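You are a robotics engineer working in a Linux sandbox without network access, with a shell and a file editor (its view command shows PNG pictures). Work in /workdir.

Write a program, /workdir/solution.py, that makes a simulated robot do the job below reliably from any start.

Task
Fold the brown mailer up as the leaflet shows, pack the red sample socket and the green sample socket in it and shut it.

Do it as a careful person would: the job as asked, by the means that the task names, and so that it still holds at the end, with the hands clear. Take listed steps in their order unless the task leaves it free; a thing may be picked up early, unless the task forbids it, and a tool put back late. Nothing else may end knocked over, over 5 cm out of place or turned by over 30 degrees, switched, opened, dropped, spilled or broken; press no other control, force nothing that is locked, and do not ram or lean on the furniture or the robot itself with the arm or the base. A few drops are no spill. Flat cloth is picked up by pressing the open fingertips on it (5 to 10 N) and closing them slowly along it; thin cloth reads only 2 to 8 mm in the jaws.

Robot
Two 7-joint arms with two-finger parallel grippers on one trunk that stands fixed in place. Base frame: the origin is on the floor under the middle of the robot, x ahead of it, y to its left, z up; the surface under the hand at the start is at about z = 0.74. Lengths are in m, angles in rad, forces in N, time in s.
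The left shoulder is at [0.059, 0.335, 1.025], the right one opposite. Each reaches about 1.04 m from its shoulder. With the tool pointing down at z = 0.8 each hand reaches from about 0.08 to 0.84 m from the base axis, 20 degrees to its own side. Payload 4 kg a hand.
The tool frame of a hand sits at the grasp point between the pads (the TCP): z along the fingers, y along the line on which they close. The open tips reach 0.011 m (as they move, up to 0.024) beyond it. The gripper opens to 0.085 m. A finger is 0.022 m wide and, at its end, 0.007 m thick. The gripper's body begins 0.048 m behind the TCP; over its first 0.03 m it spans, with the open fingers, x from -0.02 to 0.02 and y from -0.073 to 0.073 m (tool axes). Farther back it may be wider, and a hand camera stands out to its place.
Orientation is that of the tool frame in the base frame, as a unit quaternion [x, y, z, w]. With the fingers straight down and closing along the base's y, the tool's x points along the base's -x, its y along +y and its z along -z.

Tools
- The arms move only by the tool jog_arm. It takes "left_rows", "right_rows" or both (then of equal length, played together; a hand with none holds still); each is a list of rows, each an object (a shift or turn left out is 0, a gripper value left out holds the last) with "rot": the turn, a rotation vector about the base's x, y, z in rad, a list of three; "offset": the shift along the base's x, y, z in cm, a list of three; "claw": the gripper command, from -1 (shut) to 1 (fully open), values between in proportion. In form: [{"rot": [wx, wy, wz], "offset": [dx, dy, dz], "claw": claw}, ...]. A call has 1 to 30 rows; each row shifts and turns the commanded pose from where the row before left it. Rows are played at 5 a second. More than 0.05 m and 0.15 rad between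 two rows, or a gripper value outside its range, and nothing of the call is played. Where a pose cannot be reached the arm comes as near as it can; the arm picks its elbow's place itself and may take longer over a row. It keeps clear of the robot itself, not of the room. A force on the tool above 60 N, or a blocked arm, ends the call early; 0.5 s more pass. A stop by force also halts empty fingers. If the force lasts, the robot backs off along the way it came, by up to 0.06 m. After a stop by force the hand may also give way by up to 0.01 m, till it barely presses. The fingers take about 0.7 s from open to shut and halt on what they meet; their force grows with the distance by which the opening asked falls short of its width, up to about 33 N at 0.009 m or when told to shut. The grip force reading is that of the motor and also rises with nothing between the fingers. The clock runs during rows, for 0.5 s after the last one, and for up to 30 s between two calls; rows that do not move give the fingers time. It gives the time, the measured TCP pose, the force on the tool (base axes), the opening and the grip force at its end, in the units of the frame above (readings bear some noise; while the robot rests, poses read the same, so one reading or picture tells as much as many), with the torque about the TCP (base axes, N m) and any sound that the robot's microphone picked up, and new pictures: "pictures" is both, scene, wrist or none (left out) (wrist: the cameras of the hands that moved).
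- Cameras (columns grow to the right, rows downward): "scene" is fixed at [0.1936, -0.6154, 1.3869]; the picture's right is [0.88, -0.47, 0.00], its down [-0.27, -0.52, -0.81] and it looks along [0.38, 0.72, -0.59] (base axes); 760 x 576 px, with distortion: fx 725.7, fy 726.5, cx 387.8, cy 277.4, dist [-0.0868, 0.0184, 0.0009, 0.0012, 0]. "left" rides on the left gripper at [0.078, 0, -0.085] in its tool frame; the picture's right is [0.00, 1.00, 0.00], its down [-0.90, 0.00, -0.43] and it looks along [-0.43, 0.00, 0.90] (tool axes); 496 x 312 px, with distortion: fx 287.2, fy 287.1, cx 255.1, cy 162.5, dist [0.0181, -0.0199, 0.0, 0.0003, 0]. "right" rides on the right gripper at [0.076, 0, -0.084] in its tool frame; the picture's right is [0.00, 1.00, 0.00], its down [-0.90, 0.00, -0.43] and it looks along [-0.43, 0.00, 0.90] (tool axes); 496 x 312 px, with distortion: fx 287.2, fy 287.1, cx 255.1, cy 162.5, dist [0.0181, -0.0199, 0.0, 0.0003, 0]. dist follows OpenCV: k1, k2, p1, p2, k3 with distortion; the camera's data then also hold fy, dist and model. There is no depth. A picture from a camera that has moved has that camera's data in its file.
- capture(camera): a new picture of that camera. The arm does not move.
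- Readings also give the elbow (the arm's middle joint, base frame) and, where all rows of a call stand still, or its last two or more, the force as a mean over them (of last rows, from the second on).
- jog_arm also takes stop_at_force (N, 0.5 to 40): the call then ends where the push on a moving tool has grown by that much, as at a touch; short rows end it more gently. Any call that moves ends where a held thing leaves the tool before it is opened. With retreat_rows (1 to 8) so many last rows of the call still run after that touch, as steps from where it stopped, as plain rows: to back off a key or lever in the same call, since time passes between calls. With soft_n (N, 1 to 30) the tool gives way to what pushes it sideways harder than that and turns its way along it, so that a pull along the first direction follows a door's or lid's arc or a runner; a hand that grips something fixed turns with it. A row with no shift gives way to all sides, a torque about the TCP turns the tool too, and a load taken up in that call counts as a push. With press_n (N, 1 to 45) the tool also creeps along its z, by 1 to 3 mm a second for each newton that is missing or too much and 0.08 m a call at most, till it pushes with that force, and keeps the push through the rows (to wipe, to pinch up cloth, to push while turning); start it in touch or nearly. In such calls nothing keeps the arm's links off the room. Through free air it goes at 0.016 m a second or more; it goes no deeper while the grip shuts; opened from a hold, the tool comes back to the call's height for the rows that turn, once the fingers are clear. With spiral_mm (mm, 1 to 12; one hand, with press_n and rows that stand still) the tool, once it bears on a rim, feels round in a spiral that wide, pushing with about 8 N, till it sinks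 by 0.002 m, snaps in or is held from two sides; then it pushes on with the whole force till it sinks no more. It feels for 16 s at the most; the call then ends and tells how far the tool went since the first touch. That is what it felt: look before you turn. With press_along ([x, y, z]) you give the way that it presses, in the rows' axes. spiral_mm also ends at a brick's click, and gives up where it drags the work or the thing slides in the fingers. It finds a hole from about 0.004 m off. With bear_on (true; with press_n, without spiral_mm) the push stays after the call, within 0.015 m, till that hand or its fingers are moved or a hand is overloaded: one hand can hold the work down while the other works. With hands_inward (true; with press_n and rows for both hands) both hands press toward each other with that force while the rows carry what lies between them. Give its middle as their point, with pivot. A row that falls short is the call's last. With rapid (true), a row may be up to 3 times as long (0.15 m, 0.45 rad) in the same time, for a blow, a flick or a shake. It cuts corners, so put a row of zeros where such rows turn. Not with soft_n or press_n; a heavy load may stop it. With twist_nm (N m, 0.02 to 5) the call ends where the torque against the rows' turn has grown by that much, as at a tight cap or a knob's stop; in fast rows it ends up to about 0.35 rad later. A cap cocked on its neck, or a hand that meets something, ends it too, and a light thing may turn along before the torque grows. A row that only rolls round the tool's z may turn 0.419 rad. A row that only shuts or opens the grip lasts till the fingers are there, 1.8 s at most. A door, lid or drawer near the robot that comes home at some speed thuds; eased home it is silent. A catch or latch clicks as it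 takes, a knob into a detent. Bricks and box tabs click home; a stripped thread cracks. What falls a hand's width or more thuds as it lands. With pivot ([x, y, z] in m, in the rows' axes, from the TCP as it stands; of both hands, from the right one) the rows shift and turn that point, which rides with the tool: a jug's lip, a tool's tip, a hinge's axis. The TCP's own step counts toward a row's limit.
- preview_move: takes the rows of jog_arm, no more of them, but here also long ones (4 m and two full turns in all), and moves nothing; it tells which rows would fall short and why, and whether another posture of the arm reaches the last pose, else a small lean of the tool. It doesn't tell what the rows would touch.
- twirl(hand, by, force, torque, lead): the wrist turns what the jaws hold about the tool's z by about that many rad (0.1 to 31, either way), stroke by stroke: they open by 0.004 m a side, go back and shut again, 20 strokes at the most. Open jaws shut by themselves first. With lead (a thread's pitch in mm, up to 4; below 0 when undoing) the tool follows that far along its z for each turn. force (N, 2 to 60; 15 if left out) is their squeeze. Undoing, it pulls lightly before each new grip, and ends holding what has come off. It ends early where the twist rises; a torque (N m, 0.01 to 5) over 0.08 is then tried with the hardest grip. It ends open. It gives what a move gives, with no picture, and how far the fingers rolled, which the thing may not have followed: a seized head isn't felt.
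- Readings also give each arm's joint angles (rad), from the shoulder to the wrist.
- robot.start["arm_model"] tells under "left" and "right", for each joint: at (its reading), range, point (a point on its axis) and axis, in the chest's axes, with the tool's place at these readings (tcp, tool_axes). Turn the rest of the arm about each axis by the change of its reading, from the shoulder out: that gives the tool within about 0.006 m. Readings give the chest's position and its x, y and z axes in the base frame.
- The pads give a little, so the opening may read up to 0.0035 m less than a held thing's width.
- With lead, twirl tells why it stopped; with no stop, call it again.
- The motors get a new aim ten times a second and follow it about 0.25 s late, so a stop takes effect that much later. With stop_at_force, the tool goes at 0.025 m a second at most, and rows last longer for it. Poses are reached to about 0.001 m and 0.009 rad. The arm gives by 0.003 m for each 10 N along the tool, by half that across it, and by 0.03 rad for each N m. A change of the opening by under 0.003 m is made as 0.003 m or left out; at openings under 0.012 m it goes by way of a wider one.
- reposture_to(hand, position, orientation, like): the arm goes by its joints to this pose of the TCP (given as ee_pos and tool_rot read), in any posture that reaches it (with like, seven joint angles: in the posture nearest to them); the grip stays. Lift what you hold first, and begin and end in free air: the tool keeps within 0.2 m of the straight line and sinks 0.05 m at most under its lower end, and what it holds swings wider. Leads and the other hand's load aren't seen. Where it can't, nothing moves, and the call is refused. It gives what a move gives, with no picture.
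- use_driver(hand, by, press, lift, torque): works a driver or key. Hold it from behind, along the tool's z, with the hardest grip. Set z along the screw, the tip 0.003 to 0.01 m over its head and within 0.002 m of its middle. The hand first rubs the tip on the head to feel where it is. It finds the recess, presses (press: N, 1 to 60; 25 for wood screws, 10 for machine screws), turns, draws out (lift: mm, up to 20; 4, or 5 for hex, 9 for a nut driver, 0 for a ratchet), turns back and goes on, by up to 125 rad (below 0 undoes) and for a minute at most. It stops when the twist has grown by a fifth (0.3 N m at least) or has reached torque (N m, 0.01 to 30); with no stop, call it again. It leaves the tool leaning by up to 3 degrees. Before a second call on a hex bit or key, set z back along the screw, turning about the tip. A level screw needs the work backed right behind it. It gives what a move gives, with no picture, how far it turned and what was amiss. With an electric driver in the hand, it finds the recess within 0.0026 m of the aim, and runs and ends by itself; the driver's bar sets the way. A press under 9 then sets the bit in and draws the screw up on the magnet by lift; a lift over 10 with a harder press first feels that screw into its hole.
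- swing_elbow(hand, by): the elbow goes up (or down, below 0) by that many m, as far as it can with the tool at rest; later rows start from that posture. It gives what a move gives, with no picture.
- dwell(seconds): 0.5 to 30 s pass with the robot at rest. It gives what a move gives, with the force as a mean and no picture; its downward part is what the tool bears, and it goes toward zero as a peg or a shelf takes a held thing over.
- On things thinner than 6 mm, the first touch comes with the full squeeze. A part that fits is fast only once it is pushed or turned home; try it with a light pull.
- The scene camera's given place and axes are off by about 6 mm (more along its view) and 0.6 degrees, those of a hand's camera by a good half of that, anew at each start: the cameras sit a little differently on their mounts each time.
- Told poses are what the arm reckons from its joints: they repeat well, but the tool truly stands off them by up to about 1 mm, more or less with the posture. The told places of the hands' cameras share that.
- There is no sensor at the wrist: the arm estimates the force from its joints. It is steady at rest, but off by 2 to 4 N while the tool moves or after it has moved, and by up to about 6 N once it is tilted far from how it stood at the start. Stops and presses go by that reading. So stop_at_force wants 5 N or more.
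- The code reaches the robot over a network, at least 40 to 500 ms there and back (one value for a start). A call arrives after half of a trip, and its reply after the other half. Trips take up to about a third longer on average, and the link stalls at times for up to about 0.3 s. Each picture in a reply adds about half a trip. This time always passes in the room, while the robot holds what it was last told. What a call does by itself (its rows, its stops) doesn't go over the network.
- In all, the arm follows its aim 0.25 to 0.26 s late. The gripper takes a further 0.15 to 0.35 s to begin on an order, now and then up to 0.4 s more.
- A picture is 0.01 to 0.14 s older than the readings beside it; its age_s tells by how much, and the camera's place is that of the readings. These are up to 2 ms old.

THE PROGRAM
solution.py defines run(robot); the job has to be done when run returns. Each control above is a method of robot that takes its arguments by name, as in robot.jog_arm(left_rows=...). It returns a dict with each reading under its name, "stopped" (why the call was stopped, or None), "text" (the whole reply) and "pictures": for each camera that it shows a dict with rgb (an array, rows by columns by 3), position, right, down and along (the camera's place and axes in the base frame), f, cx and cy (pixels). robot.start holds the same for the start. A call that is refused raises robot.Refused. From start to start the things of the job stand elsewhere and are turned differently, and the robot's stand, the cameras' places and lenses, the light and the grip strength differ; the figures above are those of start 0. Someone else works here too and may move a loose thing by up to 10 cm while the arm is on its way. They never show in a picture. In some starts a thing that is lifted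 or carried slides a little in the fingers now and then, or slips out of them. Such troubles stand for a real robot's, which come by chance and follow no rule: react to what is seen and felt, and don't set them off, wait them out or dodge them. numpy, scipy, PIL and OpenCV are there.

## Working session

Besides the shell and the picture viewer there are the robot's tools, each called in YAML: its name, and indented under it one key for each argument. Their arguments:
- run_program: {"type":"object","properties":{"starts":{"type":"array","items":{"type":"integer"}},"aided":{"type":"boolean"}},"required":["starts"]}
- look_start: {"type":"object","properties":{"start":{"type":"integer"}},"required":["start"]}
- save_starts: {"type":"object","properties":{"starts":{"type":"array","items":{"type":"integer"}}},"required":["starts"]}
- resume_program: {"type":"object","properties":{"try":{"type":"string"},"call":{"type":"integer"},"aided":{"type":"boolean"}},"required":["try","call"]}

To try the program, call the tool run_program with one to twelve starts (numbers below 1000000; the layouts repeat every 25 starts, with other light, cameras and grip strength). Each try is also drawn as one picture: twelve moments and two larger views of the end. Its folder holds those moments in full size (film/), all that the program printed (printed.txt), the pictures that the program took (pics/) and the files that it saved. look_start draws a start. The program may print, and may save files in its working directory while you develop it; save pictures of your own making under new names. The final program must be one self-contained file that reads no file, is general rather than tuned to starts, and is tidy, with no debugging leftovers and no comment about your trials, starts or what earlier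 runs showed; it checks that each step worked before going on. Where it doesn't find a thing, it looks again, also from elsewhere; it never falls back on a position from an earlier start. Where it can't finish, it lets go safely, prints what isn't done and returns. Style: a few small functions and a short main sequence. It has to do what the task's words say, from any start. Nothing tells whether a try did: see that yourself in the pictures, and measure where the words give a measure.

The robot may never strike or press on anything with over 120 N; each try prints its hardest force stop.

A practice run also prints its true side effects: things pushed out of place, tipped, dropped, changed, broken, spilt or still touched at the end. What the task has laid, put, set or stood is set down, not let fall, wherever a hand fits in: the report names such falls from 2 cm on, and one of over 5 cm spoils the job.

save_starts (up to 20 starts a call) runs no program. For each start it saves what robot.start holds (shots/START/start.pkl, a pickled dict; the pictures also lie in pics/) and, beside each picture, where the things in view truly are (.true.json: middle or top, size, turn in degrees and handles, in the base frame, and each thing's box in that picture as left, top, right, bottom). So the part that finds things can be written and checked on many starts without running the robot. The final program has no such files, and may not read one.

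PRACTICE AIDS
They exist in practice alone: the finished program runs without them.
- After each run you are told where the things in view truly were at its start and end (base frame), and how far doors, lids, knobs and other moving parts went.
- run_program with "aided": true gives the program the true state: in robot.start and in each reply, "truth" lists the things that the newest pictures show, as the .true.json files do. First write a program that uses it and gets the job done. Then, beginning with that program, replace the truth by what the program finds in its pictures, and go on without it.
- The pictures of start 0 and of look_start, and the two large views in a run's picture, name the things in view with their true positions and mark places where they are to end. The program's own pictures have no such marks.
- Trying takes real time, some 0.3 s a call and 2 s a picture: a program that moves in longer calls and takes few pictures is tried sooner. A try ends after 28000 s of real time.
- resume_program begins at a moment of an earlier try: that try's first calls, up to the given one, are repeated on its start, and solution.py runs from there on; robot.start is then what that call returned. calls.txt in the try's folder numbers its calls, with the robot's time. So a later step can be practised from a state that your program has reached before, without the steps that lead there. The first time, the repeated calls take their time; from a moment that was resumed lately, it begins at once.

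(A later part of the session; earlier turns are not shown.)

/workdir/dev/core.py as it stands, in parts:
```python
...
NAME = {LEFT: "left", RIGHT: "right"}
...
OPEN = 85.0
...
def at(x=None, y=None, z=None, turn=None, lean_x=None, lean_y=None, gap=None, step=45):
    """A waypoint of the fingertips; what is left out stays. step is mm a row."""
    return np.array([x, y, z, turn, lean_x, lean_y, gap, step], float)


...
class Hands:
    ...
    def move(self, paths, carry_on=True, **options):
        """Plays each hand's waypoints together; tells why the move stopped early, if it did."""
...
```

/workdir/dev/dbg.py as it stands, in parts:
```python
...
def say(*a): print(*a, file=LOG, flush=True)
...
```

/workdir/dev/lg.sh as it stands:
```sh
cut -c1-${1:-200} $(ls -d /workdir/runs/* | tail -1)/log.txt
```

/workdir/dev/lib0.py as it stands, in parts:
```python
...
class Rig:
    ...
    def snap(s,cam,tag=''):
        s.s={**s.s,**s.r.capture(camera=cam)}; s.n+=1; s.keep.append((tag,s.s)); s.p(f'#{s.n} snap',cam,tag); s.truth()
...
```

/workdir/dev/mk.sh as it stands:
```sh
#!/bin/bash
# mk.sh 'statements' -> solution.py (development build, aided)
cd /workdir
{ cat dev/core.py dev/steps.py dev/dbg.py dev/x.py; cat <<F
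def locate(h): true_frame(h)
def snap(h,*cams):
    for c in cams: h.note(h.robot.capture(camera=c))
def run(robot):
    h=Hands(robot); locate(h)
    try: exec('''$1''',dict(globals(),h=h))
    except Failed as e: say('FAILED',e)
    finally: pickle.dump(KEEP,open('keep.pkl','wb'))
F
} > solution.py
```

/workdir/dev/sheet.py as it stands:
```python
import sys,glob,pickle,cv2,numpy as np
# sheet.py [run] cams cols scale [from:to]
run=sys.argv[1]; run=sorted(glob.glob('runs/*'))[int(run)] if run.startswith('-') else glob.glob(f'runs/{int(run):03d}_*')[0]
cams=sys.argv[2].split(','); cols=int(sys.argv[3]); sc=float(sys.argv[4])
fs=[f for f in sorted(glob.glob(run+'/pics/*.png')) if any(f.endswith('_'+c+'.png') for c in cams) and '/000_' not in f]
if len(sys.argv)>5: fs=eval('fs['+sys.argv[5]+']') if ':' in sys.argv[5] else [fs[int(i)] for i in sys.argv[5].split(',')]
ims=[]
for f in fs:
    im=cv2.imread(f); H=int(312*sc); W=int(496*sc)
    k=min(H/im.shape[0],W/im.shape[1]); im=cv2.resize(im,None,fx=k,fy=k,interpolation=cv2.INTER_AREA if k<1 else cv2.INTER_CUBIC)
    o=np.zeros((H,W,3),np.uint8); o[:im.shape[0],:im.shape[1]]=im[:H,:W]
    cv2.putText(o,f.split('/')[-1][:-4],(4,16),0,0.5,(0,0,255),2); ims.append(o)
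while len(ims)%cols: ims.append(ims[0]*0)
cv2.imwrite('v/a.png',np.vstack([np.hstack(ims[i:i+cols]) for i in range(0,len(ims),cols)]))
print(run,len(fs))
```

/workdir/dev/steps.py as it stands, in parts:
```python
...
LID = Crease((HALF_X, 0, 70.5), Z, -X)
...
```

```bash
cd /workdir && dev/lg.sh 170 | tail -32; python dev/sheet.py -1 scene,left,right 3 0.8 -6:
```

```text
#2 side t=500 l(-4,94,71) F(-3,1,18) j39,-70 o72.9 M(0,0,1|0,0) back=90 front=90 Lbe=90 Lfe=90 Linner=94 Lwing=94 Louter=90 Lwalltop=85 Rwing=96 Rwalltop=81 
#4 lid t=503 r(55,9,235) F(-0,-1,-1) j81,34 M(0,0,1|0,0) flap=45 
#5 lid t=504 r(54,10,211) F(1,0,1) j77,34 M(0,0,1|0,0) lid=2 
#6 lid t=505 r(42,10,197) F(2,-1,2) j73,33 M(0,0,1|0,0) lid=7 flap=55 
#7 lid t=506 r(35,10,178) F(0,-1,2) j70,32 M(0,0,1|0,0) flap=77 
#8 lid t=507 r(27,10,156) F(-1,-0,4) j67,31 M(0,0,1|0,0) lid=10 flap=109 
#9 lid t=509 r(7,10,138) F(1,-1,2) j63,29 M(0,0,1|0,0) lid=17 flap=112 
#10 lid t=511 r(-6,9,122) F(-1,-1,4) j55,22 M(0,0,1|0,0) lid=31 
#11 lid t=512 r(-13,9,104) F(-0,-1,4) j48,15 M(0,0,1|0,0) lid=44 
#12 lid t=513 r(-14,10,97) F(1,-1,2) j43,7 M(0,0,1|0,0) lid=49 
#13 lid t=514 r(-16,9,90) F(-0,-1,4) j42,6 M(0,0,1|0,0) lid=54 
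#15  t=516 r(-41,11,85) F(3,-1,3) j41,2 M(-11,-5,1|-7,0) lid=65 Rfe=90 flap=106 
#15 lid t=516 r(-41,11,85) F(3,-1,3) j41,2 M(-11,-5,1|-7,0) 
#16 lid t=518 r(-66,11,78) F(0,-1,2) j49,17 M(-25,-7,1|-12,0) lid=83 flap=96 
#17 lid t=519 r(-64,11,68) F(1,0,8) j47,17 M(-25,-7,1|-12,0) lid=91 flap=88 
#18 wait t=525 M(-25,-7,1|-12,0) 
#19 lid t=527 r(-65,11,141) F(0,-1,-0) j58,20 M(-25,-7,1|-12,0) 
#23 ide_go t=529 l(-5,210,149) F(-1,0,0) j59,-65 Rinner=99 Router=90 
#24 wait t=539 
runs/032_start0 6
```

View /workdir/v/a.png

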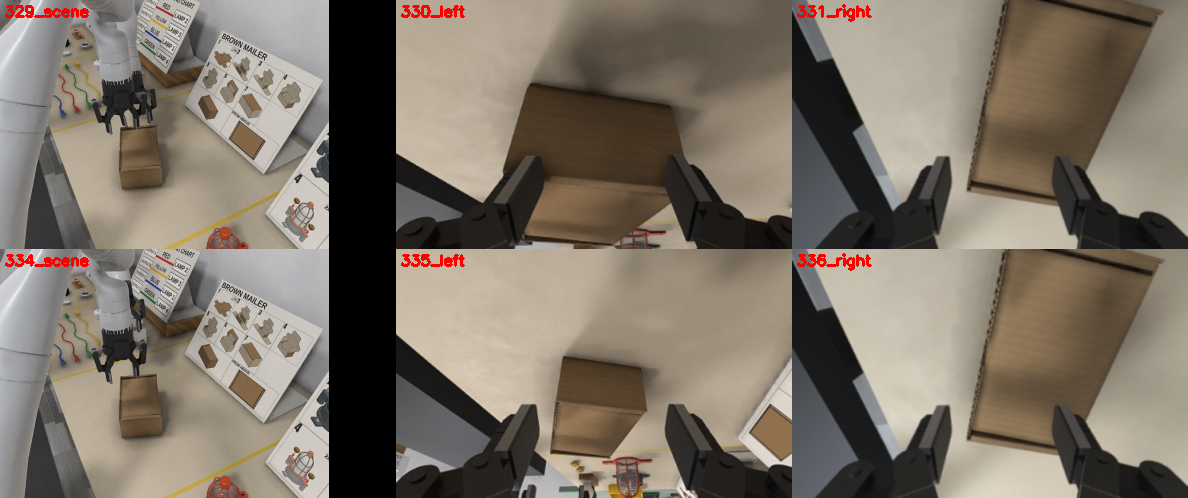

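```bash
cd /workdir
cat dev/kin.py; python -c "
import pickle
for s in (0,1,5,13):
    d=pickle.load(open(f'/workdir/shots/{s}/start.pkl','rb')); print(s,{k:d[k] for k in ('left_ee_pos','right_ee_pos','left_joint angles','right_joint angles','chest position') if k in d})
print(d.keys())
"
```

```text
"""Arm kinematics from arm_model; margin of a tool pose over the elbow's circle."""
import numpy as np,pickle
from scipy.spatial.transform import Rotation as Rot
S=pickle.load(open('/workdir/shots/0/start.pkl','rb')); AM=S['arm_model']; CH=np.array(S['chest position'])
def rod(a,t):
    K=np.array([[0,-a[2],a[1]],[a[2],0,-a[0]],[-a[1],a[0],0]]); return np.eye(3)+np.sin(t)*K+(1-np.cos(t))*K@K
class Arm:
    def __init__(s,h):
        m=AM[h]; s.at=np.array(m['at']); s.rng=np.array(m['range']); s.pt=np.array(m['point'])+CH; s.ax=np.array(m['axis']); s.ax/=np.linalg.norm(s.ax,axis=1,keepdims=True)
        s.tcp=np.array(m['tcp'])+CH; s.T=np.array(m['tool_axes']).T
    def fk(s,q):
        R=np.eye(3); t=np.zeros(3); pts=[]; axs=[]
        for i in range(7):
            pts.append(R@s.pt[i]+t); axs.append(R@s.ax[i]); Q=rod(axs[-1],q[i]-s.at[i]); R=Q@R; t=Q@(t-pts[-1])+pts[-1]
        return R@s.tcp+t,R@s.T,np.array(pts),np.array(axs)
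    def ik(s,p,R,q,n=40):
        q=q.copy(); mid=s.rng.mean(1); half=(s.rng[:,1]-s.rng[:,0])/2
        for _ in range(n):
            t,T,pts,axs=s.fk(q); e=np.r_[p-t,.3*Rot.from_matrix(R@T.T).as_rotvec()]
            J=np.r_[np.cross(axs,t-pts).T,.3*axs.T]; Ji=J.T@np.linalg.inv(J@J.T+1e-4*np.eye(6))
            u=(q-mid)/half; g=-.15*u**9-.02*(q-s.at)*[1,1,1,0,0,0,0]
            q=np.clip(q+np.clip(Ji@e+(np.eye(7)-np.linalg.pinv(J)@J)@g,-.3,.3),*s.rng.T)
        return q,np.linalg.norm(e),pts
0 {'left_ee_pos': [0.4889, 0.2378, 1.0271], 'right_ee_pos': [0.4353, -0.1491, 1.0651], 'left_joint angles': [-0.106, 0.368, -0.454, 1.506, 0.164, 1.304, 2.777], 'right_joint angles': [-0.066, 0.335, -0.721, 1.478, 0.222, 1.408, 2.48], 'chest position': [-0.0001, 0.0001, 1.0248]}
1 {'left_ee_pos': [0.5056, 0.1982, 1.002], 'right_ee_pos': [0.5179, -0.167, 0.9766], 'left_joint angles': [-0.082, 0.471, -0.572, 1.47, 0.26, 1.278, 2.627], 'right_joint angles': [-0.108, 0.588, -0.756, 1.447, 0.414, 1.267, 2.457], 'chest position': [0.0001, -0.0002, 1.0248]}
5 {'left_ee_pos': [0.4968, 0.2195, 1.0636], 'right_ee_pos': [0.524, -0.1439, 1.035], 'left_joint angles': [-0.274, 0.456, -0.831, 1.365, 0.332, 1.463, 2.601], 'right_joint angles': [0.03, 0.543, -0.614, 1.262, 0.304, 1.429, 2.524], 'chest position': [0.0, -0.0, 1.0248]}
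13 {'left_ee_pos': [0.5015, 0.2107, 1.0187], 'right_ee_pos': [0.509, -0.1921, 1.0244], 'left_joint angles': [-0.182, 0.466, -0.691, 1.457, 0.3, 1.326, 2.611], 'right_joint angles': [-0.23, 0.546, -0.887, 1.4, 0.424, 1.391, 2.478], 'chest position': [-0.0001, 0.0001, 1.025]}
dict_keys(['stopped', 'text', 'clock', 'left_ee_pos', 'left_tool_rot', 'left_ft_force', 'left_moment', 'left_opening', 'left_gripper_force', 'left_joint angles', 'left_elbow', 'right_ee_pos', 'right_tool_rot', 'right_ft_force', 'right_moment', 'right_opening', 'right_gripper_force', 'right_joint angles', 'right_elbow', 'chest position', 'chest axes', 'pictures', 'arm_model'])
```

```bash
cd /workdir && cat > dev/x.py <<'E'
def calib(h):
    import time; t0=time.time()
    for turn, x, y, z in ((-180, -20, 150, 230), (-180, 60, 120, 150), (-90, 0, 200, 200), (0, 60, 150, 200), (90, 0, 170, 200), (90, 60, 120, 130)):
        h.move({s: [at(x, y, z, turn, 0, 0, OPEN)] for s in NAME})
        snap(h, 'left', 'right')
    say('wall', t0, time.time())
E
dev/mk.sh 'h.move({s:[at(z=300)] for s in NAME}); calib(h)'
```

```text
(no output)
```

run_program:
  starts: [18,3,13,8,11,23]
  aided: true

```text
start 18: the program ran to its end; ended at 23 s after 20 calls; force stops 0; side effects: none; picture: runs/033_start18/film.png
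truly, at the start (base frame, m): brown mailer middle [0.303, 0.088, 0.741], turned -101.0 degrees; red sample socket middle [0.468, 0.349, 0.768], turned 77.0 degrees; brown mailer inside top [0.307, 0.087, 0.743], turned -101.0 degrees; green sample socket middle [0.575, -0.112, 0.768], turned -12.0 degrees; socket lid middle [0.464, 0.35, 0.794], turned to -0.0 degrees (shut 0.0, open 115.0); caged glass middle [0.413, -0.245, 0.794], turned 0.0 degrees; lantern leaflet middle [0.677, -0.41, 0.873], turned -90.0 degrees; yellow plug middle [0.394, 0.492, 0.746], turned 90.0 degrees; socket lid middle [0.576, -0.108, 0.794], turned to -0.0 degrees (shut 0.0, open 115.0); brown mailer left inner wall middle [0.343, 0.287, 0.741], turned to 0.0 degrees (shut 90.0, open 0.0); new bulb middle [0.263, -0.385, 0.781], turned -90.0 degrees; green plug middle [0.342, 0.492, 0.746], turned 90.0 degrees; brown mailer left wall top middle [0.336, 0.251, 0.741], turned to 0.0 degrees (shut 90.0, open 0.0); brown mailer left back ear middle [0.411, 0.182, 0.741], turned to 0.0 degrees (shut 90.0, open 0.0); brown mailer left lid wing middle [0.496, 0.159, 0.741], turned to 0.0 degrees (shut 90.0, open 0.0); blackened bulb middle [0.263, -0.445, 0.781], turned -90.0 degrees
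truly, at the end (base frame, m): brown mailer middle [0.303, 0.088, 0.741], turned -101.0 degrees; red sample socket middle [0.468, 0.349, 0.768], turned 77.0 degrees; brown mailer inside top [0.307, 0.087, 0.743], turned -101.0 degrees; green sample socket middle [0.575, -0.112, 0.768], turned -12.0 degrees; brown mailer left back ear middle [0.411, 0.182, 0.741], turned to 0.0 degrees (shut 90.0, open 0.0); brown mailer right back ear middle [0.366, -0.041, 0.741], turned to 0.0 degrees (shut 90.0, open 0.0); brown mailer left outer wall middle [0.328, 0.213, 0.741], turned to -0.0 degrees (shut 90.0, open 0.0); brown mailer right outer wall middle [0.277, -0.037, 0.741], turned to -0.0 degrees (shut 90.0, open 0.0); brown mailer left wall top middle [0.336, 0.251, 0.741], turned to 0.0 degrees (shut 90.0, open 0.0); brown mailer right wall top middle [0.27, -0.075, 0.741], turned to 0.0 degrees (shut 90.0, open 0.0); brown mailer left inner wall middle [0.343, 0.287, 0.741], turned to 0.0 degrees (shut 90.0, open 0.0); brown mailer right inner wall middle [0.263, -0.111, 0.741], turned to 0.0 degrees (shut 90.0, open 0.0); brown mailer left lid wing middle [0.496, 0.159, 0.741], turned to 0.0 degrees (shut 90.0, open 0.0); brown mailer right lid wing middle [0.453, -0.052, 0.741], turned to 0.0 degrees (shut 90.0, open 0.0); brown mailer back wall middle [0.39, 0.07, 0.741], turned to -0.0 degrees (shut 90.0, open 0.0); socket lid middle [0.464, 0.35, 0.794], turned to -0.0 degrees (shut 0.0, open 115.0)
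truly, parts that move: socket lid turns from 0 (shut) to 115 (open) degrees: -0 at the start, -0 to -0 on the way, -0 at the end; socket lid turns from 0 (shut) to 115 (open) degrees: -0 at the start, -0 to -0 on the way, -0 at the end; brown mailer left inner wall turns from 90 (shut) to 0 (open) degrees: 0 at the start, 0 to 0 on the way, 0 at the end; brown mailer left wall top turns from 90 (shut) to 0 (open) degrees: 0 at the start, 0 to 0 on the way, 0 at the end; brown mailer left back ear turns from 90 (shut) to 0 (open) degrees: 0 at the start, 0 to 0 on the way, 0 at the end; brown mailer left lid wing turns from 90 (shut) to 0 (open) degrees: 0 at the start, 0 to 0 on the way, 0 at the end; socket lid turns from 0 (shut) to 115 (open) degrees: -0 at the start, -0 to -0 on the way, -0 at the end; brown mailer right inner wall turns from 90 (shut) to 0 (open) degrees: 0 at the start, 0 to 0 on the way, 0 at the end

start 3: the program ran to its end; ended at 32 s after 20 calls; force stops 0; side effects: none; picture: runs/033_start3/film.png
truly, at the start (base frame, m): brown mailer middle [0.367, 0.206, 0.741], turned -68.0 degrees; red sample socket middle [0.581, 0.404, 0.768], turned 105.0 degrees; brown mailer inside top [0.371, 0.207, 0.743], turned -68.0 degrees; green sample socket middle [0.469, -0.099, 0.768], turned -55.0 degrees; socket lid middle [0.577, 0.403, 0.794], turned to -0.0 degrees (shut 0.0, open 115.0); brown mailer right front ear middle [0.33, 0.067, 0.741], turned to -0.0 degrees (shut 90.0, open 0.0); brown mailer right wall top middle [0.43, 0.052, 0.741], turned to -0.0 degrees (shut 90.0, open 0.0); brown mailer right outer wall middle [0.416, 0.087, 0.741], turned to 0.0 degrees (shut 90.0, open 0.0); socket lid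 middle [0.473, -0.097, 0.794], turned to -0.0 degrees (shut 0.0, open 115.0); brown mailer right inner wall middle [0.444, 0.018, 0.741], turned to -0.0 degrees (shut 90.0, open 0.0); brown mailer left lid wing middle [0.488, 0.372, 0.741], turned to 0.0 degrees (shut 90.0, open 0.0); brown mailer right back ear middle [0.491, 0.134, 0.741], turned to 0.0 degrees (shut 90.0, open 0.0); yellow plug middle [0.394, 0.492, 0.746], turned 90.0 degrees; brown mailer front wall middle [0.285, 0.172, 0.741], turned to 0.0 degrees (shut 90.0, open 0.0); brown mailer left back ear middle [0.404, 0.344, 0.741], turned to 0.0 degrees (shut 90.0, open 0.0); green plug middle [0.342, 0.492, 0.746], turned 90.0 degrees
truly, at the end (base frame, m): brown mailer middle [0.367, 0.206, 0.741], turned -68.0 degrees; red sample socket middle [0.581, 0.404, 0.768], turned 105.0 degrees; brown mailer inside top [0.371, 0.207, 0.743], turned -68.0 degrees; green sample socket middle [0.469, -0.099, 0.768], turned -55.0 degrees; brown mailer right back ear middle [0.491, 0.134, 0.741], turned to 0.0 degrees (shut 90.0, open 0.0); brown mailer left back ear middle [0.404, 0.344, 0.741], turned to 0.0 degrees (shut 90.0, open 0.0); brown mailer right outer wall middle [0.416, 0.087, 0.741], turned to 0.0 degrees (shut 90.0, open 0.0); brown mailer left outer wall middle [0.318, 0.324, 0.741], turned to 0.0 degrees (shut 90.0, open 0.0); brown mailer right wall top middle [0.43, 0.052, 0.741], turned to -0.0 degrees (shut 90.0, open 0.0); brown mailer left wall top middle [0.304, 0.359, 0.741], turned to -0.0 degrees (shut 90.0, open 0.0); brown mailer right inner wall middle [0.444, 0.018, 0.741], turned to -0.0 degrees (shut 90.0, open 0.0); brown mailer left inner wall middle [0.29, 0.394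, 0.741], turned to -0.0 degrees (shut 90.0, open 0.0); brown mailer left lid wing middle [0.488, 0.372, 0.741], turned to 0.0 degrees (shut 90.0, open 0.0); brown mailer right lid wing middle [0.57, 0.173, 0.741], turned to 0.0 degrees (shut 90.0, open 0.0); brown mailer back wall middle [0.449, 0.24, 0.741], turned to -0.0 degrees (shut 90.0, open 0.0); yellow plug middle [0.394, 0.492, 0.746], turned 90.0 degrees
truly, parts that move: socket lid turns from 0 (shut) to 115 (open) degrees: -0 at the start, -0 to -0 on the way, -0 at the end; brown mailer right front ear turns from 90 (shut) to 0 (open) degrees: -0 at the start, -0 to -0 on the way, -0 at the end; brown mailer right wall top turns from 90 (shut) to 0 (open) degrees: -0 at the start, -0 to -0 on the way, -0 at the end; brown mailer right outer wall turns from 90 (shut) to 0 (open) degrees: 0 at the start, 0 to 0 on the way, 0 at the end; socket lid turns from 0 (shut) to 115 (open) degrees: -0 at the start, -0 to -0 on the way, -0 at the end; brown mailer right inner wall turns from 90 (shut) to 0 (open) degrees: -0 at the start, -0 to -0 on the way, -0 at the end; brown mailer left lid wing turns from 90 (shut) to 0 (open) degrees: 0 at the start, 0 to 0 on the way, 0 at the end; brown mailer right back ear turns from 90 (shut) to 0 (open) degrees: 0 at the start, 0 to 0 on the way, 0 at the end

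start 13: the program ran to its end; ended at 25 s after 19 calls; force stops 0; side effects: none; picture: runs/033_start13/film.png
truly, at the start (base frame, m): brown mailer middle [0.484, -0.017, 0.741], turned -120.0 degrees; red sample socket middle [0.67, 0.194, 0.768], turned -81.0 degrees; brown mailer inside top [0.488, -0.019, 0.743], turned -120.0 degrees; green sample socket middle [0.592, -0.279, 0.768], turned 131.0 degrees; socket lid middle [0.589, -0.282, 0.794], turned to -0.0 degrees (shut 0.0, open 115.0); socket lid middle [0.674, 0.195, 0.794], turned to -0.0 degrees (shut 0.0, open 115.0); brown mailer right back ear middle [0.503, -0.159, 0.741], turned to 0.0 degrees (shut 90.0, open 0.0); brown mailer left front ear middle [0.466, 0.125, 0.741], turned to -0.0 degrees (shut 90.0, open 0.0); brown mailer right lid wing middle [0.582, -0.198, 0.741], turned to 0.0 degrees (shut 90.0, open 0.0); brown mailer left inner wall middle [0.586, 0.159, 0.741], turned to 0.0 degrees (shut 90.0, open 0.0); brown mailer left wall top middle [0.567, 0.127, 0.741], turned to 0.0 degrees (shut 90.0, open 0.0); yellow plug middle [0.494, 0.342, 0.746], turned 90.0 degrees; brown mailer right outer wall middle [0.42, -0.128, 0.741], turned to -0.0 degrees (shut 90.0, open 0.0); brown mailer left outer wall middle [0.548, 0.094, 0.741], turned to -0.0 degrees (shut 90.0, open 0.0); brown mailer right wall top middle [0.401, -0.16, 0.741], turned to 0.0 degrees (shut 90.0, open 0.0); green plug middle [0.442, 0.342, 0.746], turned 90.0 degrees
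truly, at the end (base frame, m): brown mailer middle [0.484, -0.017, 0.741], turned -120.0 degrees; red sample socket middle [0.67, 0.194, 0.768], turned -81.0 degrees; brown mailer inside top [0.488, -0.019, 0.743], turned -120.0 degrees; green sample socket middle [0.592, -0.279, 0.768], turned 131.0 degrees; brown mailer left back ear middle [0.617, 0.038, 0.741], turned to 0.0 degrees (shut 90.0, open 0.0); brown mailer right back ear middle [0.503, -0.159, 0.741], turned to 0.0 degrees (shut 90.0, open 0.0); brown mailer right outer wall middle [0.42, -0.128, 0.741], turned to -0.0 degrees (shut 90.0, open 0.0); brown mailer left outer wall middle [0.548, 0.094, 0.741], turned to -0.0 degrees (shut 90.0, open 0.0); brown mailer right wall top middle [0.401, -0.16, 0.741], turned to 0.0 degrees (shut 90.0, open 0.0); brown mailer left wall top middle [0.567, 0.127, 0.741], turned to 0.0 degrees (shut 90.0, open 0.0); brown mailer right inner wall middle [0.383, -0.193, 0.741], turned to 0.0 degrees (shut 90.0, open 0.0); brown mailer left inner wall middle [0.586, 0.159, 0.741], turned to 0.0 degrees (shut 90.0, open 0.0); brown mailer left lid wing middle [0.69, -0.011, 0.741], turned to 0.0 degrees (shut 90.0, open 0.0); brown mailer right lid wing middle [0.582, -0.198, 0.741], turned to 0.0 degrees (shut 90.0, open 0.0); socket lid middle [0.674, 0.195, 0.794], turned to -0.0 degrees (shut 0.0, open 115.0); brown mailer back wall middle [0.561, -0.061, 0.741], turned to -0.0 degrees (shut 90.0, open 0.0)
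truly, parts that move: socket lid turns from 0 (shut) to 115 (open) degrees: -0 at the start, -0 to -0 on the way, -0 at the end; socket lid turns from 0 (shut) to 115 (open) degrees: -0 at the start, -0 to -0 on the way, -0 at the end; brown mailer right back ear turns from 90 (shut) to 0 (open) degrees: 0 at the start, 0 to 0 on the way, 0 at the end; brown mailer left front ear turns from 90 (shut) to 0 (open) degrees: -0 at the start, -0 to -0 on the way, -0 at the end; brown mailer right lid wing turns from 90 (shut) to 0 (open) degrees: 0 at the start, 0 to 0 on the way, 0 at the end; brown mailer left inner wall turns from 90 (shut) to 0 (open) degrees: 0 at the start, 0 to 0 on the way, 0 at the end; brown mailer left wall top turns from 90 (shut) to 0 (open) degrees: 0 at the start, 0 to 0 on the way, 0 at the end; brown mailer right outer wall turns from 90 (shut) to 0 (open) degrees: -0 at the start, -0 to -0 on the way, -0 at the end

start 8: the program ran to its end; ended at 31 s after 20 calls; force stops 0; side effects: none; picture: runs/033_start8/film.png
truly, at the start (base frame, m): brown mailer middle [0.507, 0.011, 0.741], turned -90.0 degrees; red sample socket middle [0.67, 0.226, 0.768], turned 45.0 degrees; brown mailer inside top [0.511, 0.011, 0.743], turned -90.0 degrees; green sample socket middle [0.629, -0.244, 0.768], turned 173.0 degrees; blackened bulb middle [0.413, -0.595, 0.781], turned -90.0 degrees; new bulb middle [0.413, -0.535, 0.781], turned -90.0 degrees; bulb holder middle [0.413, -0.565, 0.75], turned -90.0 degrees; brown mailer left wall top middle [0.507, 0.177, 0.741], turned to 0.0 degrees (shut 90.0, open 0.0); brown mailer left inner wall middle [0.507, 0.214, 0.741], turned to 0.0 degrees (shut 90.0, open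 0.0); socket lid middle [0.667, 0.229, 0.794], turned to -0.0 degrees (shut 0.0, open 115.0); brown mailer left outer wall middle [0.507, 0.139, 0.741], turned to -0.0 degrees (shut 90.0, open 0.0); scrap tray middle [0.528, -0.73, 0.757], turned -90.0 degrees; brown mailer left back ear middle [0.594, 0.125, 0.741], turned to 0.0 degrees (shut 90.0, open 0.0); brown mailer left front ear middle [0.42, 0.125, 0.741], turned to -0.0 degrees (shut 90.0, open 0.0); green plug middle [0.492, 0.342, 0.746], turned 90.0 degrees; yellow plug middle [0.544, 0.342, 0.746], turned 90.0 degrees
truly, at the end (base frame, m): brown mailer middle [0.507, 0.011, 0.741], turned -90.0 degrees; red sample socket middle [0.67, 0.226, 0.768], turned 45.0 degrees; brown mailer inside top [0.511, 0.011, 0.743], turned -90.0 degrees; green sample socket middle [0.629, -0.244, 0.768], turned 173.0 degrees; brown mailer right back ear middle [0.594, -0.102, 0.741], turned to 0.0 degrees (shut 90.0, open 0.0); brown mailer left back ear middle [0.594, 0.125, 0.741], turned to 0.0 degrees (shut 90.0, open 0.0); brown mailer right outer wall middle [0.507, -0.117, 0.741], turned to -0.0 degrees (shut 90.0, open 0.0); brown mailer left outer wall middle [0.507, 0.139, 0.741], turned to -0.0 degrees (shut 90.0, open 0.0); brown mailer right wall top middle [0.507, -0.154, 0.741], turned to 0.0 degrees (shut 90.0, open 0.0); brown mailer left wall top middle [0.507, 0.177, 0.741], turned to 0.0 degrees (shut 90.0, open 0.0); socket lid middle [0.667, 0.229, 0.794], turned to -0.0 degrees (shut 0.0, open 115.0); brown mailer right inner wall middle [0.508, -0.192, 0.741], turned to 0.0 degrees (shut 90.0, open 0.0); brown mailer left inner wall middle [0.507, 0.214, 0.741], turned to 0.0 degrees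 (shut 90.0, open 0.0); socket lid middle [0.628, -0.248, 0.794], turned to -0.0 degrees (shut 0.0, open 115.0); brown mailer right lid wing middle [0.682, -0.096, 0.741], turned to 0.0 degrees (shut 90.0, open 0.0); brown mailer left lid wing middle [0.682, 0.119, 0.741], turned to 0.0 degrees (shut 90.0, open 0.0)
truly, parts that move: brown mailer left wall top turns from 90 (shut) to 0 (open) degrees: 0 at the start, 0 to 0 on the way, 0 at the end; brown mailer left inner wall turns from 90 (shut) to 0 (open) degrees: 0 at the start, 0 to 0 on the way, 0 at the end; socket lid turns from 0 (shut) to 115 (open) degrees: -0 at the start, -0 to -0 on the way, -0 at the end; brown mailer left outer wall turns from 90 (shut) to 0 (open) degrees: -0 at the start, -0 to -0 on the way, -0 at the end; brown mailer left back ear turns from 90 (shut) to 0 (open) degrees: 0 at the start, 0 to 0 on the way, 0 at the end; brown mailer left front ear turns from 90 (shut) to 0 (open) degrees: -0 at the start, -0 to -0 on the way, -0 at the end; socket lid turns from 0 (shut) to 115 (open) degrees: -0 at the start, -0 to -0 on the way, -0 at the end; socket lid turns from 0 (shut) to 115 (open) degrees: -0 at the start, -0 to -0 on the way, -0 at the end

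start 11: the program ran to its end; ended at 19 s after 19 calls; force stops 0; side effects: none; picture: runs/033_start11/film.png
truly, at the start (base frame, m): brown mailer middle [0.325, 0.025, 0.741], turned -79.0 degrees; red sample socket middle [0.602, 0.233, 0.768], turned 128.0 degrees; brown mailer inside top [0.329, 0.026, 0.743], turned -79.0 degrees; green sample socket middle [0.528, -0.239, 0.768], turned 135.0 degrees; socket lid middle [0.525, -0.242, 0.794], turned to -0.0 degrees (shut 0.0, open 115.0); socket lid middle [0.599, 0.23, 0.794], turned to -0.0 degrees (shut 0.0, open 115.0); brown mailer left lid wing middle [0.476, 0.165, 0.741], turned to 0.0 degrees (shut 90.0, open 0.0); brown mailer lid middle [0.497, 0.059, 0.741], turned to -0.0 degrees (shut 90.0, open 0.0); brown mailer tuck flap middle [0.579, 0.075, 0.741], turned to -0.0 degrees (shut 90.0, open 0.0); brown mailer left back ear middle [0.389, 0.154, 0.741], turned to 0.0 degrees (shut 90.0, open 0.0); brown mailer right inner wall middle [0.365, -0.174, 0.741], turned to 0.0 degrees (shut 90.0, open 0.0); brown mailer right back ear middle [0.433, -0.07, 0.741], turned to 0.0 degrees (shut 90.0, open 0.0); brown mailer back wall middle [0.412, 0.042, 0.741], turned to -0.0 degrees (shut 90.0, open 0.0); brown mailer right lid wing middle [0.518, -0.046, 0.741], turned to 0.0 degrees (shut 90.0, open 0.0); caged glass middle [0.413, -0.395, 0.794], turned 0.0 degrees; brown mailer right wall top middle [0.357, -0.138, 0.741], turned to 0.0 degrees (shut 90.0, open 0.0)
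truly, at the end (base frame, m): brown mailer middle [0.325, 0.025, 0.741], turned -79.0 degrees; red sample socket middle [0.602, 0.233, 0.768], turned 128.0 degrees; brown mailer inside top [0.329, 0.026, 0.743], turned -79.0 degrees; brown mailer right back ear middle [0.433, -0.07, 0.741], turned to 0.0 degrees (shut 90.0, open 0.0); brown mailer left back ear middle [0.389, 0.154, 0.741], turned to 0.0 degrees (shut 90.0, open 0.0); brown mailer right outer wall middle [0.35, -0.1, 0.741], turned to -0.0 degrees (shut 90.0, open 0.0); brown mailer left outer wall middle [0.3, 0.151, 0.741], turned to -0.0 degrees (shut 90.0, open 0.0); brown mailer right wall top middle [0.357, -0.138, 0.741], turned to 0.0 degrees (shut 90.0, open 0.0); brown mailer left wall top middle [0.293, 0.188, 0.741], turned to 0.0 degrees (shut 90.0, open 0.0); brown mailer right inner wall middle [0.365, -0.174, 0.741], turned to 0.0 degrees (shut 90.0, open 0.0); brown mailer left inner wall middle [0.286, 0.224, 0.741], turned to 0.0 degrees (shut 90.0, open 0.0); brown mailer left lid wing middle [0.476, 0.165, 0.741], turned to 0.0 degrees (shut 90.0, open 0.0); brown mailer right lid wing middle [0.518, -0.046, 0.741], turned to 0.0 degrees (shut 90.0, open 0.0); brown mailer back wall middle [0.412, 0.042, 0.741], turned to -0.0 degrees (shut 90.0, open 0.0); brown mailer right front ear middle [0.262, -0.104, 0.741], turned to -0.0 degrees (shut 90.0, open 0.0); brown mailer left front ear middle [0.218, 0.12, 0.741], turned to -0.0 degrees (shut 90.0, open 0.0)
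truly, parts that move: socket lid turns from 0 (shut) to 115 (open) degrees: -0 at the start, -0 to -0 on the way, -0 at the end; socket lid turns from 0 (shut) to 115 (open) degrees: -0 at the start, -0 to -0 on the way, -0 at the end; brown mailer left lid wing turns from 90 (shut) to 0 (open) degrees: 0 at the start, 0 to 0 on the way, 0 at the end; brown mailer lid turns from 90 (shut) to 0 (open) degrees: -0 at the start, -0 to -0 on the way, -0 at the end; brown mailer tuck flap turns from 90 (shut) to 0 (open) degrees: -0 at the start, -0 to -0 on the way, -0 at the end; brown mailer left back ear turns from 90 (shut) to 0 (open) degrees: 0 at the start, 0 to 0 on the way, 0 at the end; brown mailer right inner wall turns from 90 (shut) to 0 (open) degrees: 0 at the start, 0 to 0 on the way, 0 at the end; brown mailer right back ear turns from 90 (shut) to 0 (open) degrees: 0 at the start, 0 to 0 on the way, 0 at the end

start 23: the program ran to its end; ended at 24 s after 20 calls; force stops 0; side effects: none; picture: runs/033_start23/film.png
truly, at the start (base frame, m): brown mailer middle [0.493, -0.079, 0.741], turned -75.0 degrees; red sample socket middle [0.642, 0.229, 0.768], turned 16.0 degrees; brown mailer inside top [0.497, -0.078, 0.743], turned -75.0 degrees; green sample socket middle [0.714, -0.227, 0.768], turned -117.0 degrees; blackened bulb middle [0.413, -0.595, 0.781], turned -90.0 degrees; socket lid middle [0.641, 0.233, 0.794], turned to -0.0 degrees (shut 0.0, open 115.0); new bulb middle [0.413, -0.535, 0.781], turned -90.0 degrees; bulb holder middle [0.413, -0.565, 0.75], turned -90.0 degrees; brown mailer left inner wall middle [0.439, 0.117, 0.741], turned to 0.0 degrees (shut 90.0, open 0.0); brown mailer left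 wall top middle [0.449, 0.081, 0.741], turned to 0.0 degrees (shut 90.0, open 0.0); scrap tray middle [0.528, -0.73, 0.757], turned -90.0 degrees; green plug middle [0.492, 0.342, 0.746], turned 90.0 degrees; yellow plug middle [0.544, 0.342, 0.746], turned 90.0 degrees; brown mailer left back ear middle [0.547, 0.054, 0.741], turned to 0.0 degrees (shut 90.0, open 0.0); red plug middle [0.44, 0.342, 0.746], turned 90.0 degrees; brown mailer left outer wall middle [0.459, 0.044, 0.741], turned to -0.0 degrees (shut 90.0, open 0.0)
truly, at the end (base frame, m): brown mailer middle [0.493, -0.079, 0.741], turned -75.0 degrees; red sample socket middle [0.642, 0.229, 0.768], turned 16.0 degrees; brown mailer inside top [0.497, -0.078, 0.743], turned -75.0 degrees; green sample socket middle [0.714, -0.227, 0.768], turned -117.0 degrees; brown mailer left back ear middle [0.547, 0.054, 0.741], turned to 0.0 degrees (shut 90.0, open 0.0); brown mailer right back ear middle [0.608, -0.165, 0.741], turned to 0.0 degrees (shut 90.0, open 0.0); brown mailer left outer wall middle [0.459, 0.044, 0.741], turned to -0.0 degrees (shut 90.0, open 0.0); brown mailer right outer wall middle [0.528, -0.202, 0.741], turned to -0.0 degrees (shut 90.0, open 0.0); brown mailer left wall top middle [0.449, 0.081, 0.741], turned to 0.0 degrees (shut 90.0, open 0.0); brown mailer right wall top middle [0.538, -0.239, 0.741], turned to 0.0 degrees (shut 90.0, open 0.0); socket lid middle [0.717, -0.229, 0.794], turned to -0.0 degrees (shut 0.0, open 115.0); brown mailer left inner wall middle [0.439, 0.117, 0.741], turned to 0.0 degrees (shut 90.0, open 0.0); brown mailer right inner wall middle [0.548, -0.275, 0.741], turned to 0.0 degrees (shut 90.0, open 0.0); brown mailer left lid wing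 middle [0.633, 0.071, 0.741], turned to 0.0 degrees (shut 90.0, open 0.0); brown mailer right lid wing middle [0.691, -0.136, 0.741], turned to 0.0 degrees (shut 90.0, open 0.0); brown mailer back wall middle [0.579, -0.055, 0.741], turned to -0.0 degrees (shut 90.0, open 0.0)
truly, parts that move: socket lid turns from 0 (shut) to 115 (open) degrees: -0 at the start, -0 to -0 on the way, -0 at the end; brown mailer left inner wall turns from 90 (shut) to 0 (open) degrees: 0 at the start, 0 to 0 on the way, 0 at the end; brown mailer left wall top turns from 90 (shut) to 0 (open) degrees: 0 at the start, 0 to 0 on the way, 0 at the end; brown mailer left back ear turns from 90 (shut) to 0 (open) degrees: 0 at the start, 0 to 0 on the way, 0 at the end; brown mailer left outer wall turns from 90 (shut) to 0 (open) degrees: -0 at the start, -0 to -0 on the way, -0 at the end; brown mailer left front ear turns from 90 (shut) to 0 (open) degrees: -0 at the start, -0 to -0 on the way, -0 at the end; brown mailer front wall turns from 90 (shut) to 0 (open) degrees: 0 at the start, 0 to 0 on the way, 0 at the end; brown mailer right inner wall turns from 90 (shut) to 0 (open) degrees: 0 at the start, 0 to 0 on the way, 0 at the end
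```

```bash
cd /workdir; for r in $(ls -d runs/* | tail -6); do echo $r; cut -c1-150 $r/log.txt; done
```

```text
runs/033_start11
#1 le> t=2 l(214,115,300) F(1,-2,-1) j83,146 r(134,257,300) F(0,2,-1) j83,144 M(0,0,1|0,0) 
#2  t=4 l(-20,150,230) F(0,1,-0) j60,132 r(-21,150,230) F(1,1,1) j64,136 M(0,0,1|0,0) 
#5  t=5 l(60,120,150) F(2,-2,-1) j49,118 r(60,120,149) F(-1,2,1) j58,127 M(0,0,1|0,0) 
#8  t=9 l(0,200,199) F(1,-2,-0) j54,54 r(-1,201,199) F(-2,1,-0) j56,64 M(0,0,1|0,0) 
#11  t=12 l(61,150,200) F(0,-0,0) j56,-42 r(59,150,199) F(-1,1,1) j59,-26 M(0,0,1|0,0) 
#14  t=16 l(-0,169,200) F(1,-0,-0) j54,-133 r(-0,170,200) F(0,-0,1) j56,-110 M(0,0,1|0,0) 
#17  t=18 l(60,120,130) F(-0,-1,-1) j43,-137 r(60,120,129) F(1,1,-0) j48,-113 M(0,0,1|0,0) 
wall 1798204610.492368 1798204660.4358323
runs/033_start13
#1 le> t=1 l(-99,206,300) F(1,-1,-0) j81,151 r(110,139,300) F(-0,-0,0) j84,143 M(0,0,1|0,0) 
#2  t=4 l(-20,150,230) F(1,-0,1) j78,167 r(-19,150,230) F(1,-1,2) j65,103 M(0,0,1|0,0) 
#5  t=7 l(60,120,151) F(0,-2,1) j76,164 r(60,120,150) F(0,0,1) j58,104 M(0,0,1|0,0) 
#8  t=12 l(-0,200,199) F(1,-2,0) j72,92 r(-0,201,199) F(0,-1,-0) j56,30 M(0,0,1|0,0) 
#11  t=16 l(61,150,199) F(-1,-1,1) j78,6 r(61,150,199) F(1,1,2) j60,-52 M(0,0,1|0,0) 
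#14  t=21 l(1,169,199) F(0,-0,2) j71,-72 r(0,171,199) F(1,-0,1) j57,-141 M(0,0,1|0,0) 
#17  t=24 l(61,120,129) F(1,-2,1) j69,-77 r(60,120,129) F(1,-0,0) j51,-135 M(0,0,1|0,0) 
wall 1798204677.3868592 1798204723.6185982
runs/033_start18
#1 le> t=1 l(143,317,300) F(-0,1,-0) j80,-163 r(274,379,300) F(1,-1,1) j84,-154 M(0,0,1|0,0) 
#3  t=11 l(-21,152,228) F(0,2,1) j60,172 r(-20,151,231) F(1,1,1) j62,115 M(0,0,1|0,0) 
#6  t=13 l(60,122,148) F(-2,2,1) j46,162 r(60,121,151) F(0,0,1) j50,126 M(0,0,1|0,0) 
#9  t=16 l(-1,202,198) F(1,-0,0) j54,92 r(0,201,200) F(-1,-0,-0) j54,36 M(0,0,1|0,0) 
#12  t=18 l(58,152,198) F(-1,3,0) j56,-4 r(60,151,201) F(0,-1,-0) j59,-40 M(0,0,1|0,0) 
#15  t=22 l(-1,172,198) F(0,1,2) j54,-91 r(-0,171,201) F(1,-1,0) j57,-134 M(0,0,1|0,0) 
#18  t=23 l(58,122,128) F(-2,1,1) j42,-92 r(60,121,131) F(-1,-0,1) j53,-117 M(0,0,1|0,0) 
wall 1798204611.3734808 1798204671.347743
runs/033_start23
#1 le> t=1 l(85,261,300) F(-1,3,2) j83,146 r(-271,553,300) F(1,-1,-1) j80,-135 M(0,0,1|0,0) 
#3  t=12 l(-20,150,230) F(0,1,1) j71,112 r(-19,149,231) F(1,-2,-0) j92,136 M(0,0,1|0,0) 
#6  t=13 l(61,119,149) F(-0,1,2) j67,115 r(61,118,151) F(1,-2,1) j88,137 M(0,0,1|0,0) 
#9  t=16 l(-1,200,199) F(1,1,2) j61,38 r(0,198,200) F(1,-2,-0) j80,61 M(0,0,1|0,0) 
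#12  t=19 l(59,149,199) F(-0,2,3) j68,-42 r(60,148,200) F(0,-1,0) j77,-20 M(0,0,1|0,0) 
#15  t=22 l(-1,169,199) F(0,1,2) j64,-125 r(-0,168,200) F(0,-2,0) j66,-98 M(0,0,1|0,0) 
#18  t=23 l(60,119,129) F(-1,1,2) j61,-122 r(61,118,130) F(1,-2,0) j62,-105 M(0,0,1|0,0) 
wall 1798204608.482736 1798204672.0884416
runs/033_start3
#1 le> t=1 l(201,164,300) F(1,-2,1) j83,-146 r(-56,158,301) F(-1,0,-2) j81,130 M(0,0,1|0,0) 
#3  t=11 l(-21,152,230) F(5,-2,-0) j61,156 r(-20,151,230) F(-1,0,-1) j73,151 M(0,0,1|0,0) 
#6  t=14 l(60,122,150) F(1,0,2) j45,169 r(60,120,150) F(-1,3,0) j71,152 M(0,0,1|0,0) 
#9  t=19 l(-1,202,199) F(2,-1,1) j54,81 r(-0,200,200) F(-1,-0,-1) j68,78 M(0,0,1|0,0) 
#12  t=23 l(60,151,199) F(1,-0,1) j55,-7 r(61,150,200) F(-3,1,0) j81,-7 M(0,0,1|0,0) 
#15  t=28 l(-1,170,199) F(5,1,2) j54,-107 r(1,170,200) F(1,-1,0) j79,-84 M(0,0,1|0,0) 
#18  t=31 l(59,121,129) F(1,-1,3) j42,-92 r(60,120,129) F(-1,2,-0) j79,-89 M(0,0,1|0,0) 
wall 1798204610.2121928 1798204683.6291819
runs/033_start8
#1 le> t=1 l(2,180,300) F(-2,0,-0) j84,143 r(-104,664,301) F(-2,-2,-0) j80,-137 M(0,0,1|0,0) 
#3  t=12 l(-20,149,230) F(-0,0,-0) j73,136 r(-21,149,229) F(-2,-2,-0) j86,115 M(0,0,1|0,0) 
#6  t=14 l(60,120,151) F(-0,1,-0) j70,135 r(60,120,150) F(0,-1,2) j83,119 M(0,0,1|0,0) 
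#9  t=19 l(1,200,199) F(-1,0,-1) j64,63 r(-1,199,199) F(-1,-2,0) j72,41 M(0,0,1|0,0) 
#12  t=23 l(60,150,199) F(-0,2,1) j69,-20 r(60,150,199) F(-2,0,-0) j73,-37 M(0,0,1|0,0) 
#15  t=27 l(0,169,200) F(-0,2,0) j64,-100 r(-1,171,199) F(0,-2,2) j64,-117 M(0,0,1|0,0) 
#18  t=30 l(60,121,130) F(-0,0,-2) j61,-102 r(59,120,129) F(-0,-1,0) j61,-120 M(0,0,1|0,0) 
wall 1798204681.8962529 1798204736.4846003
```

```bash
cd /workdir
python - <<'E'
import pickle,cv2,numpy as np
rows=[]
for s,h in((18,'left'),(3,'right'),(13,'left'),(8,'right'),(11,'left'),(23,'right')):
    K=pickle.load(open(f'runs/033_start{s}/keep.pkl','rb'))
    ims=[k[1]['pictures'][h]['rgb'][...,::-1] for k in K if h in k[1]['pictures']]
    rows.append(np.hstack([cv2.resize(i,None,fx=.55,fy=.55,interpolation=cv2.INTER_AREA) for i in ims]))
cv2.imwrite('v/a.png',np.vstack(rows))
E
```

```text
(no output)
```

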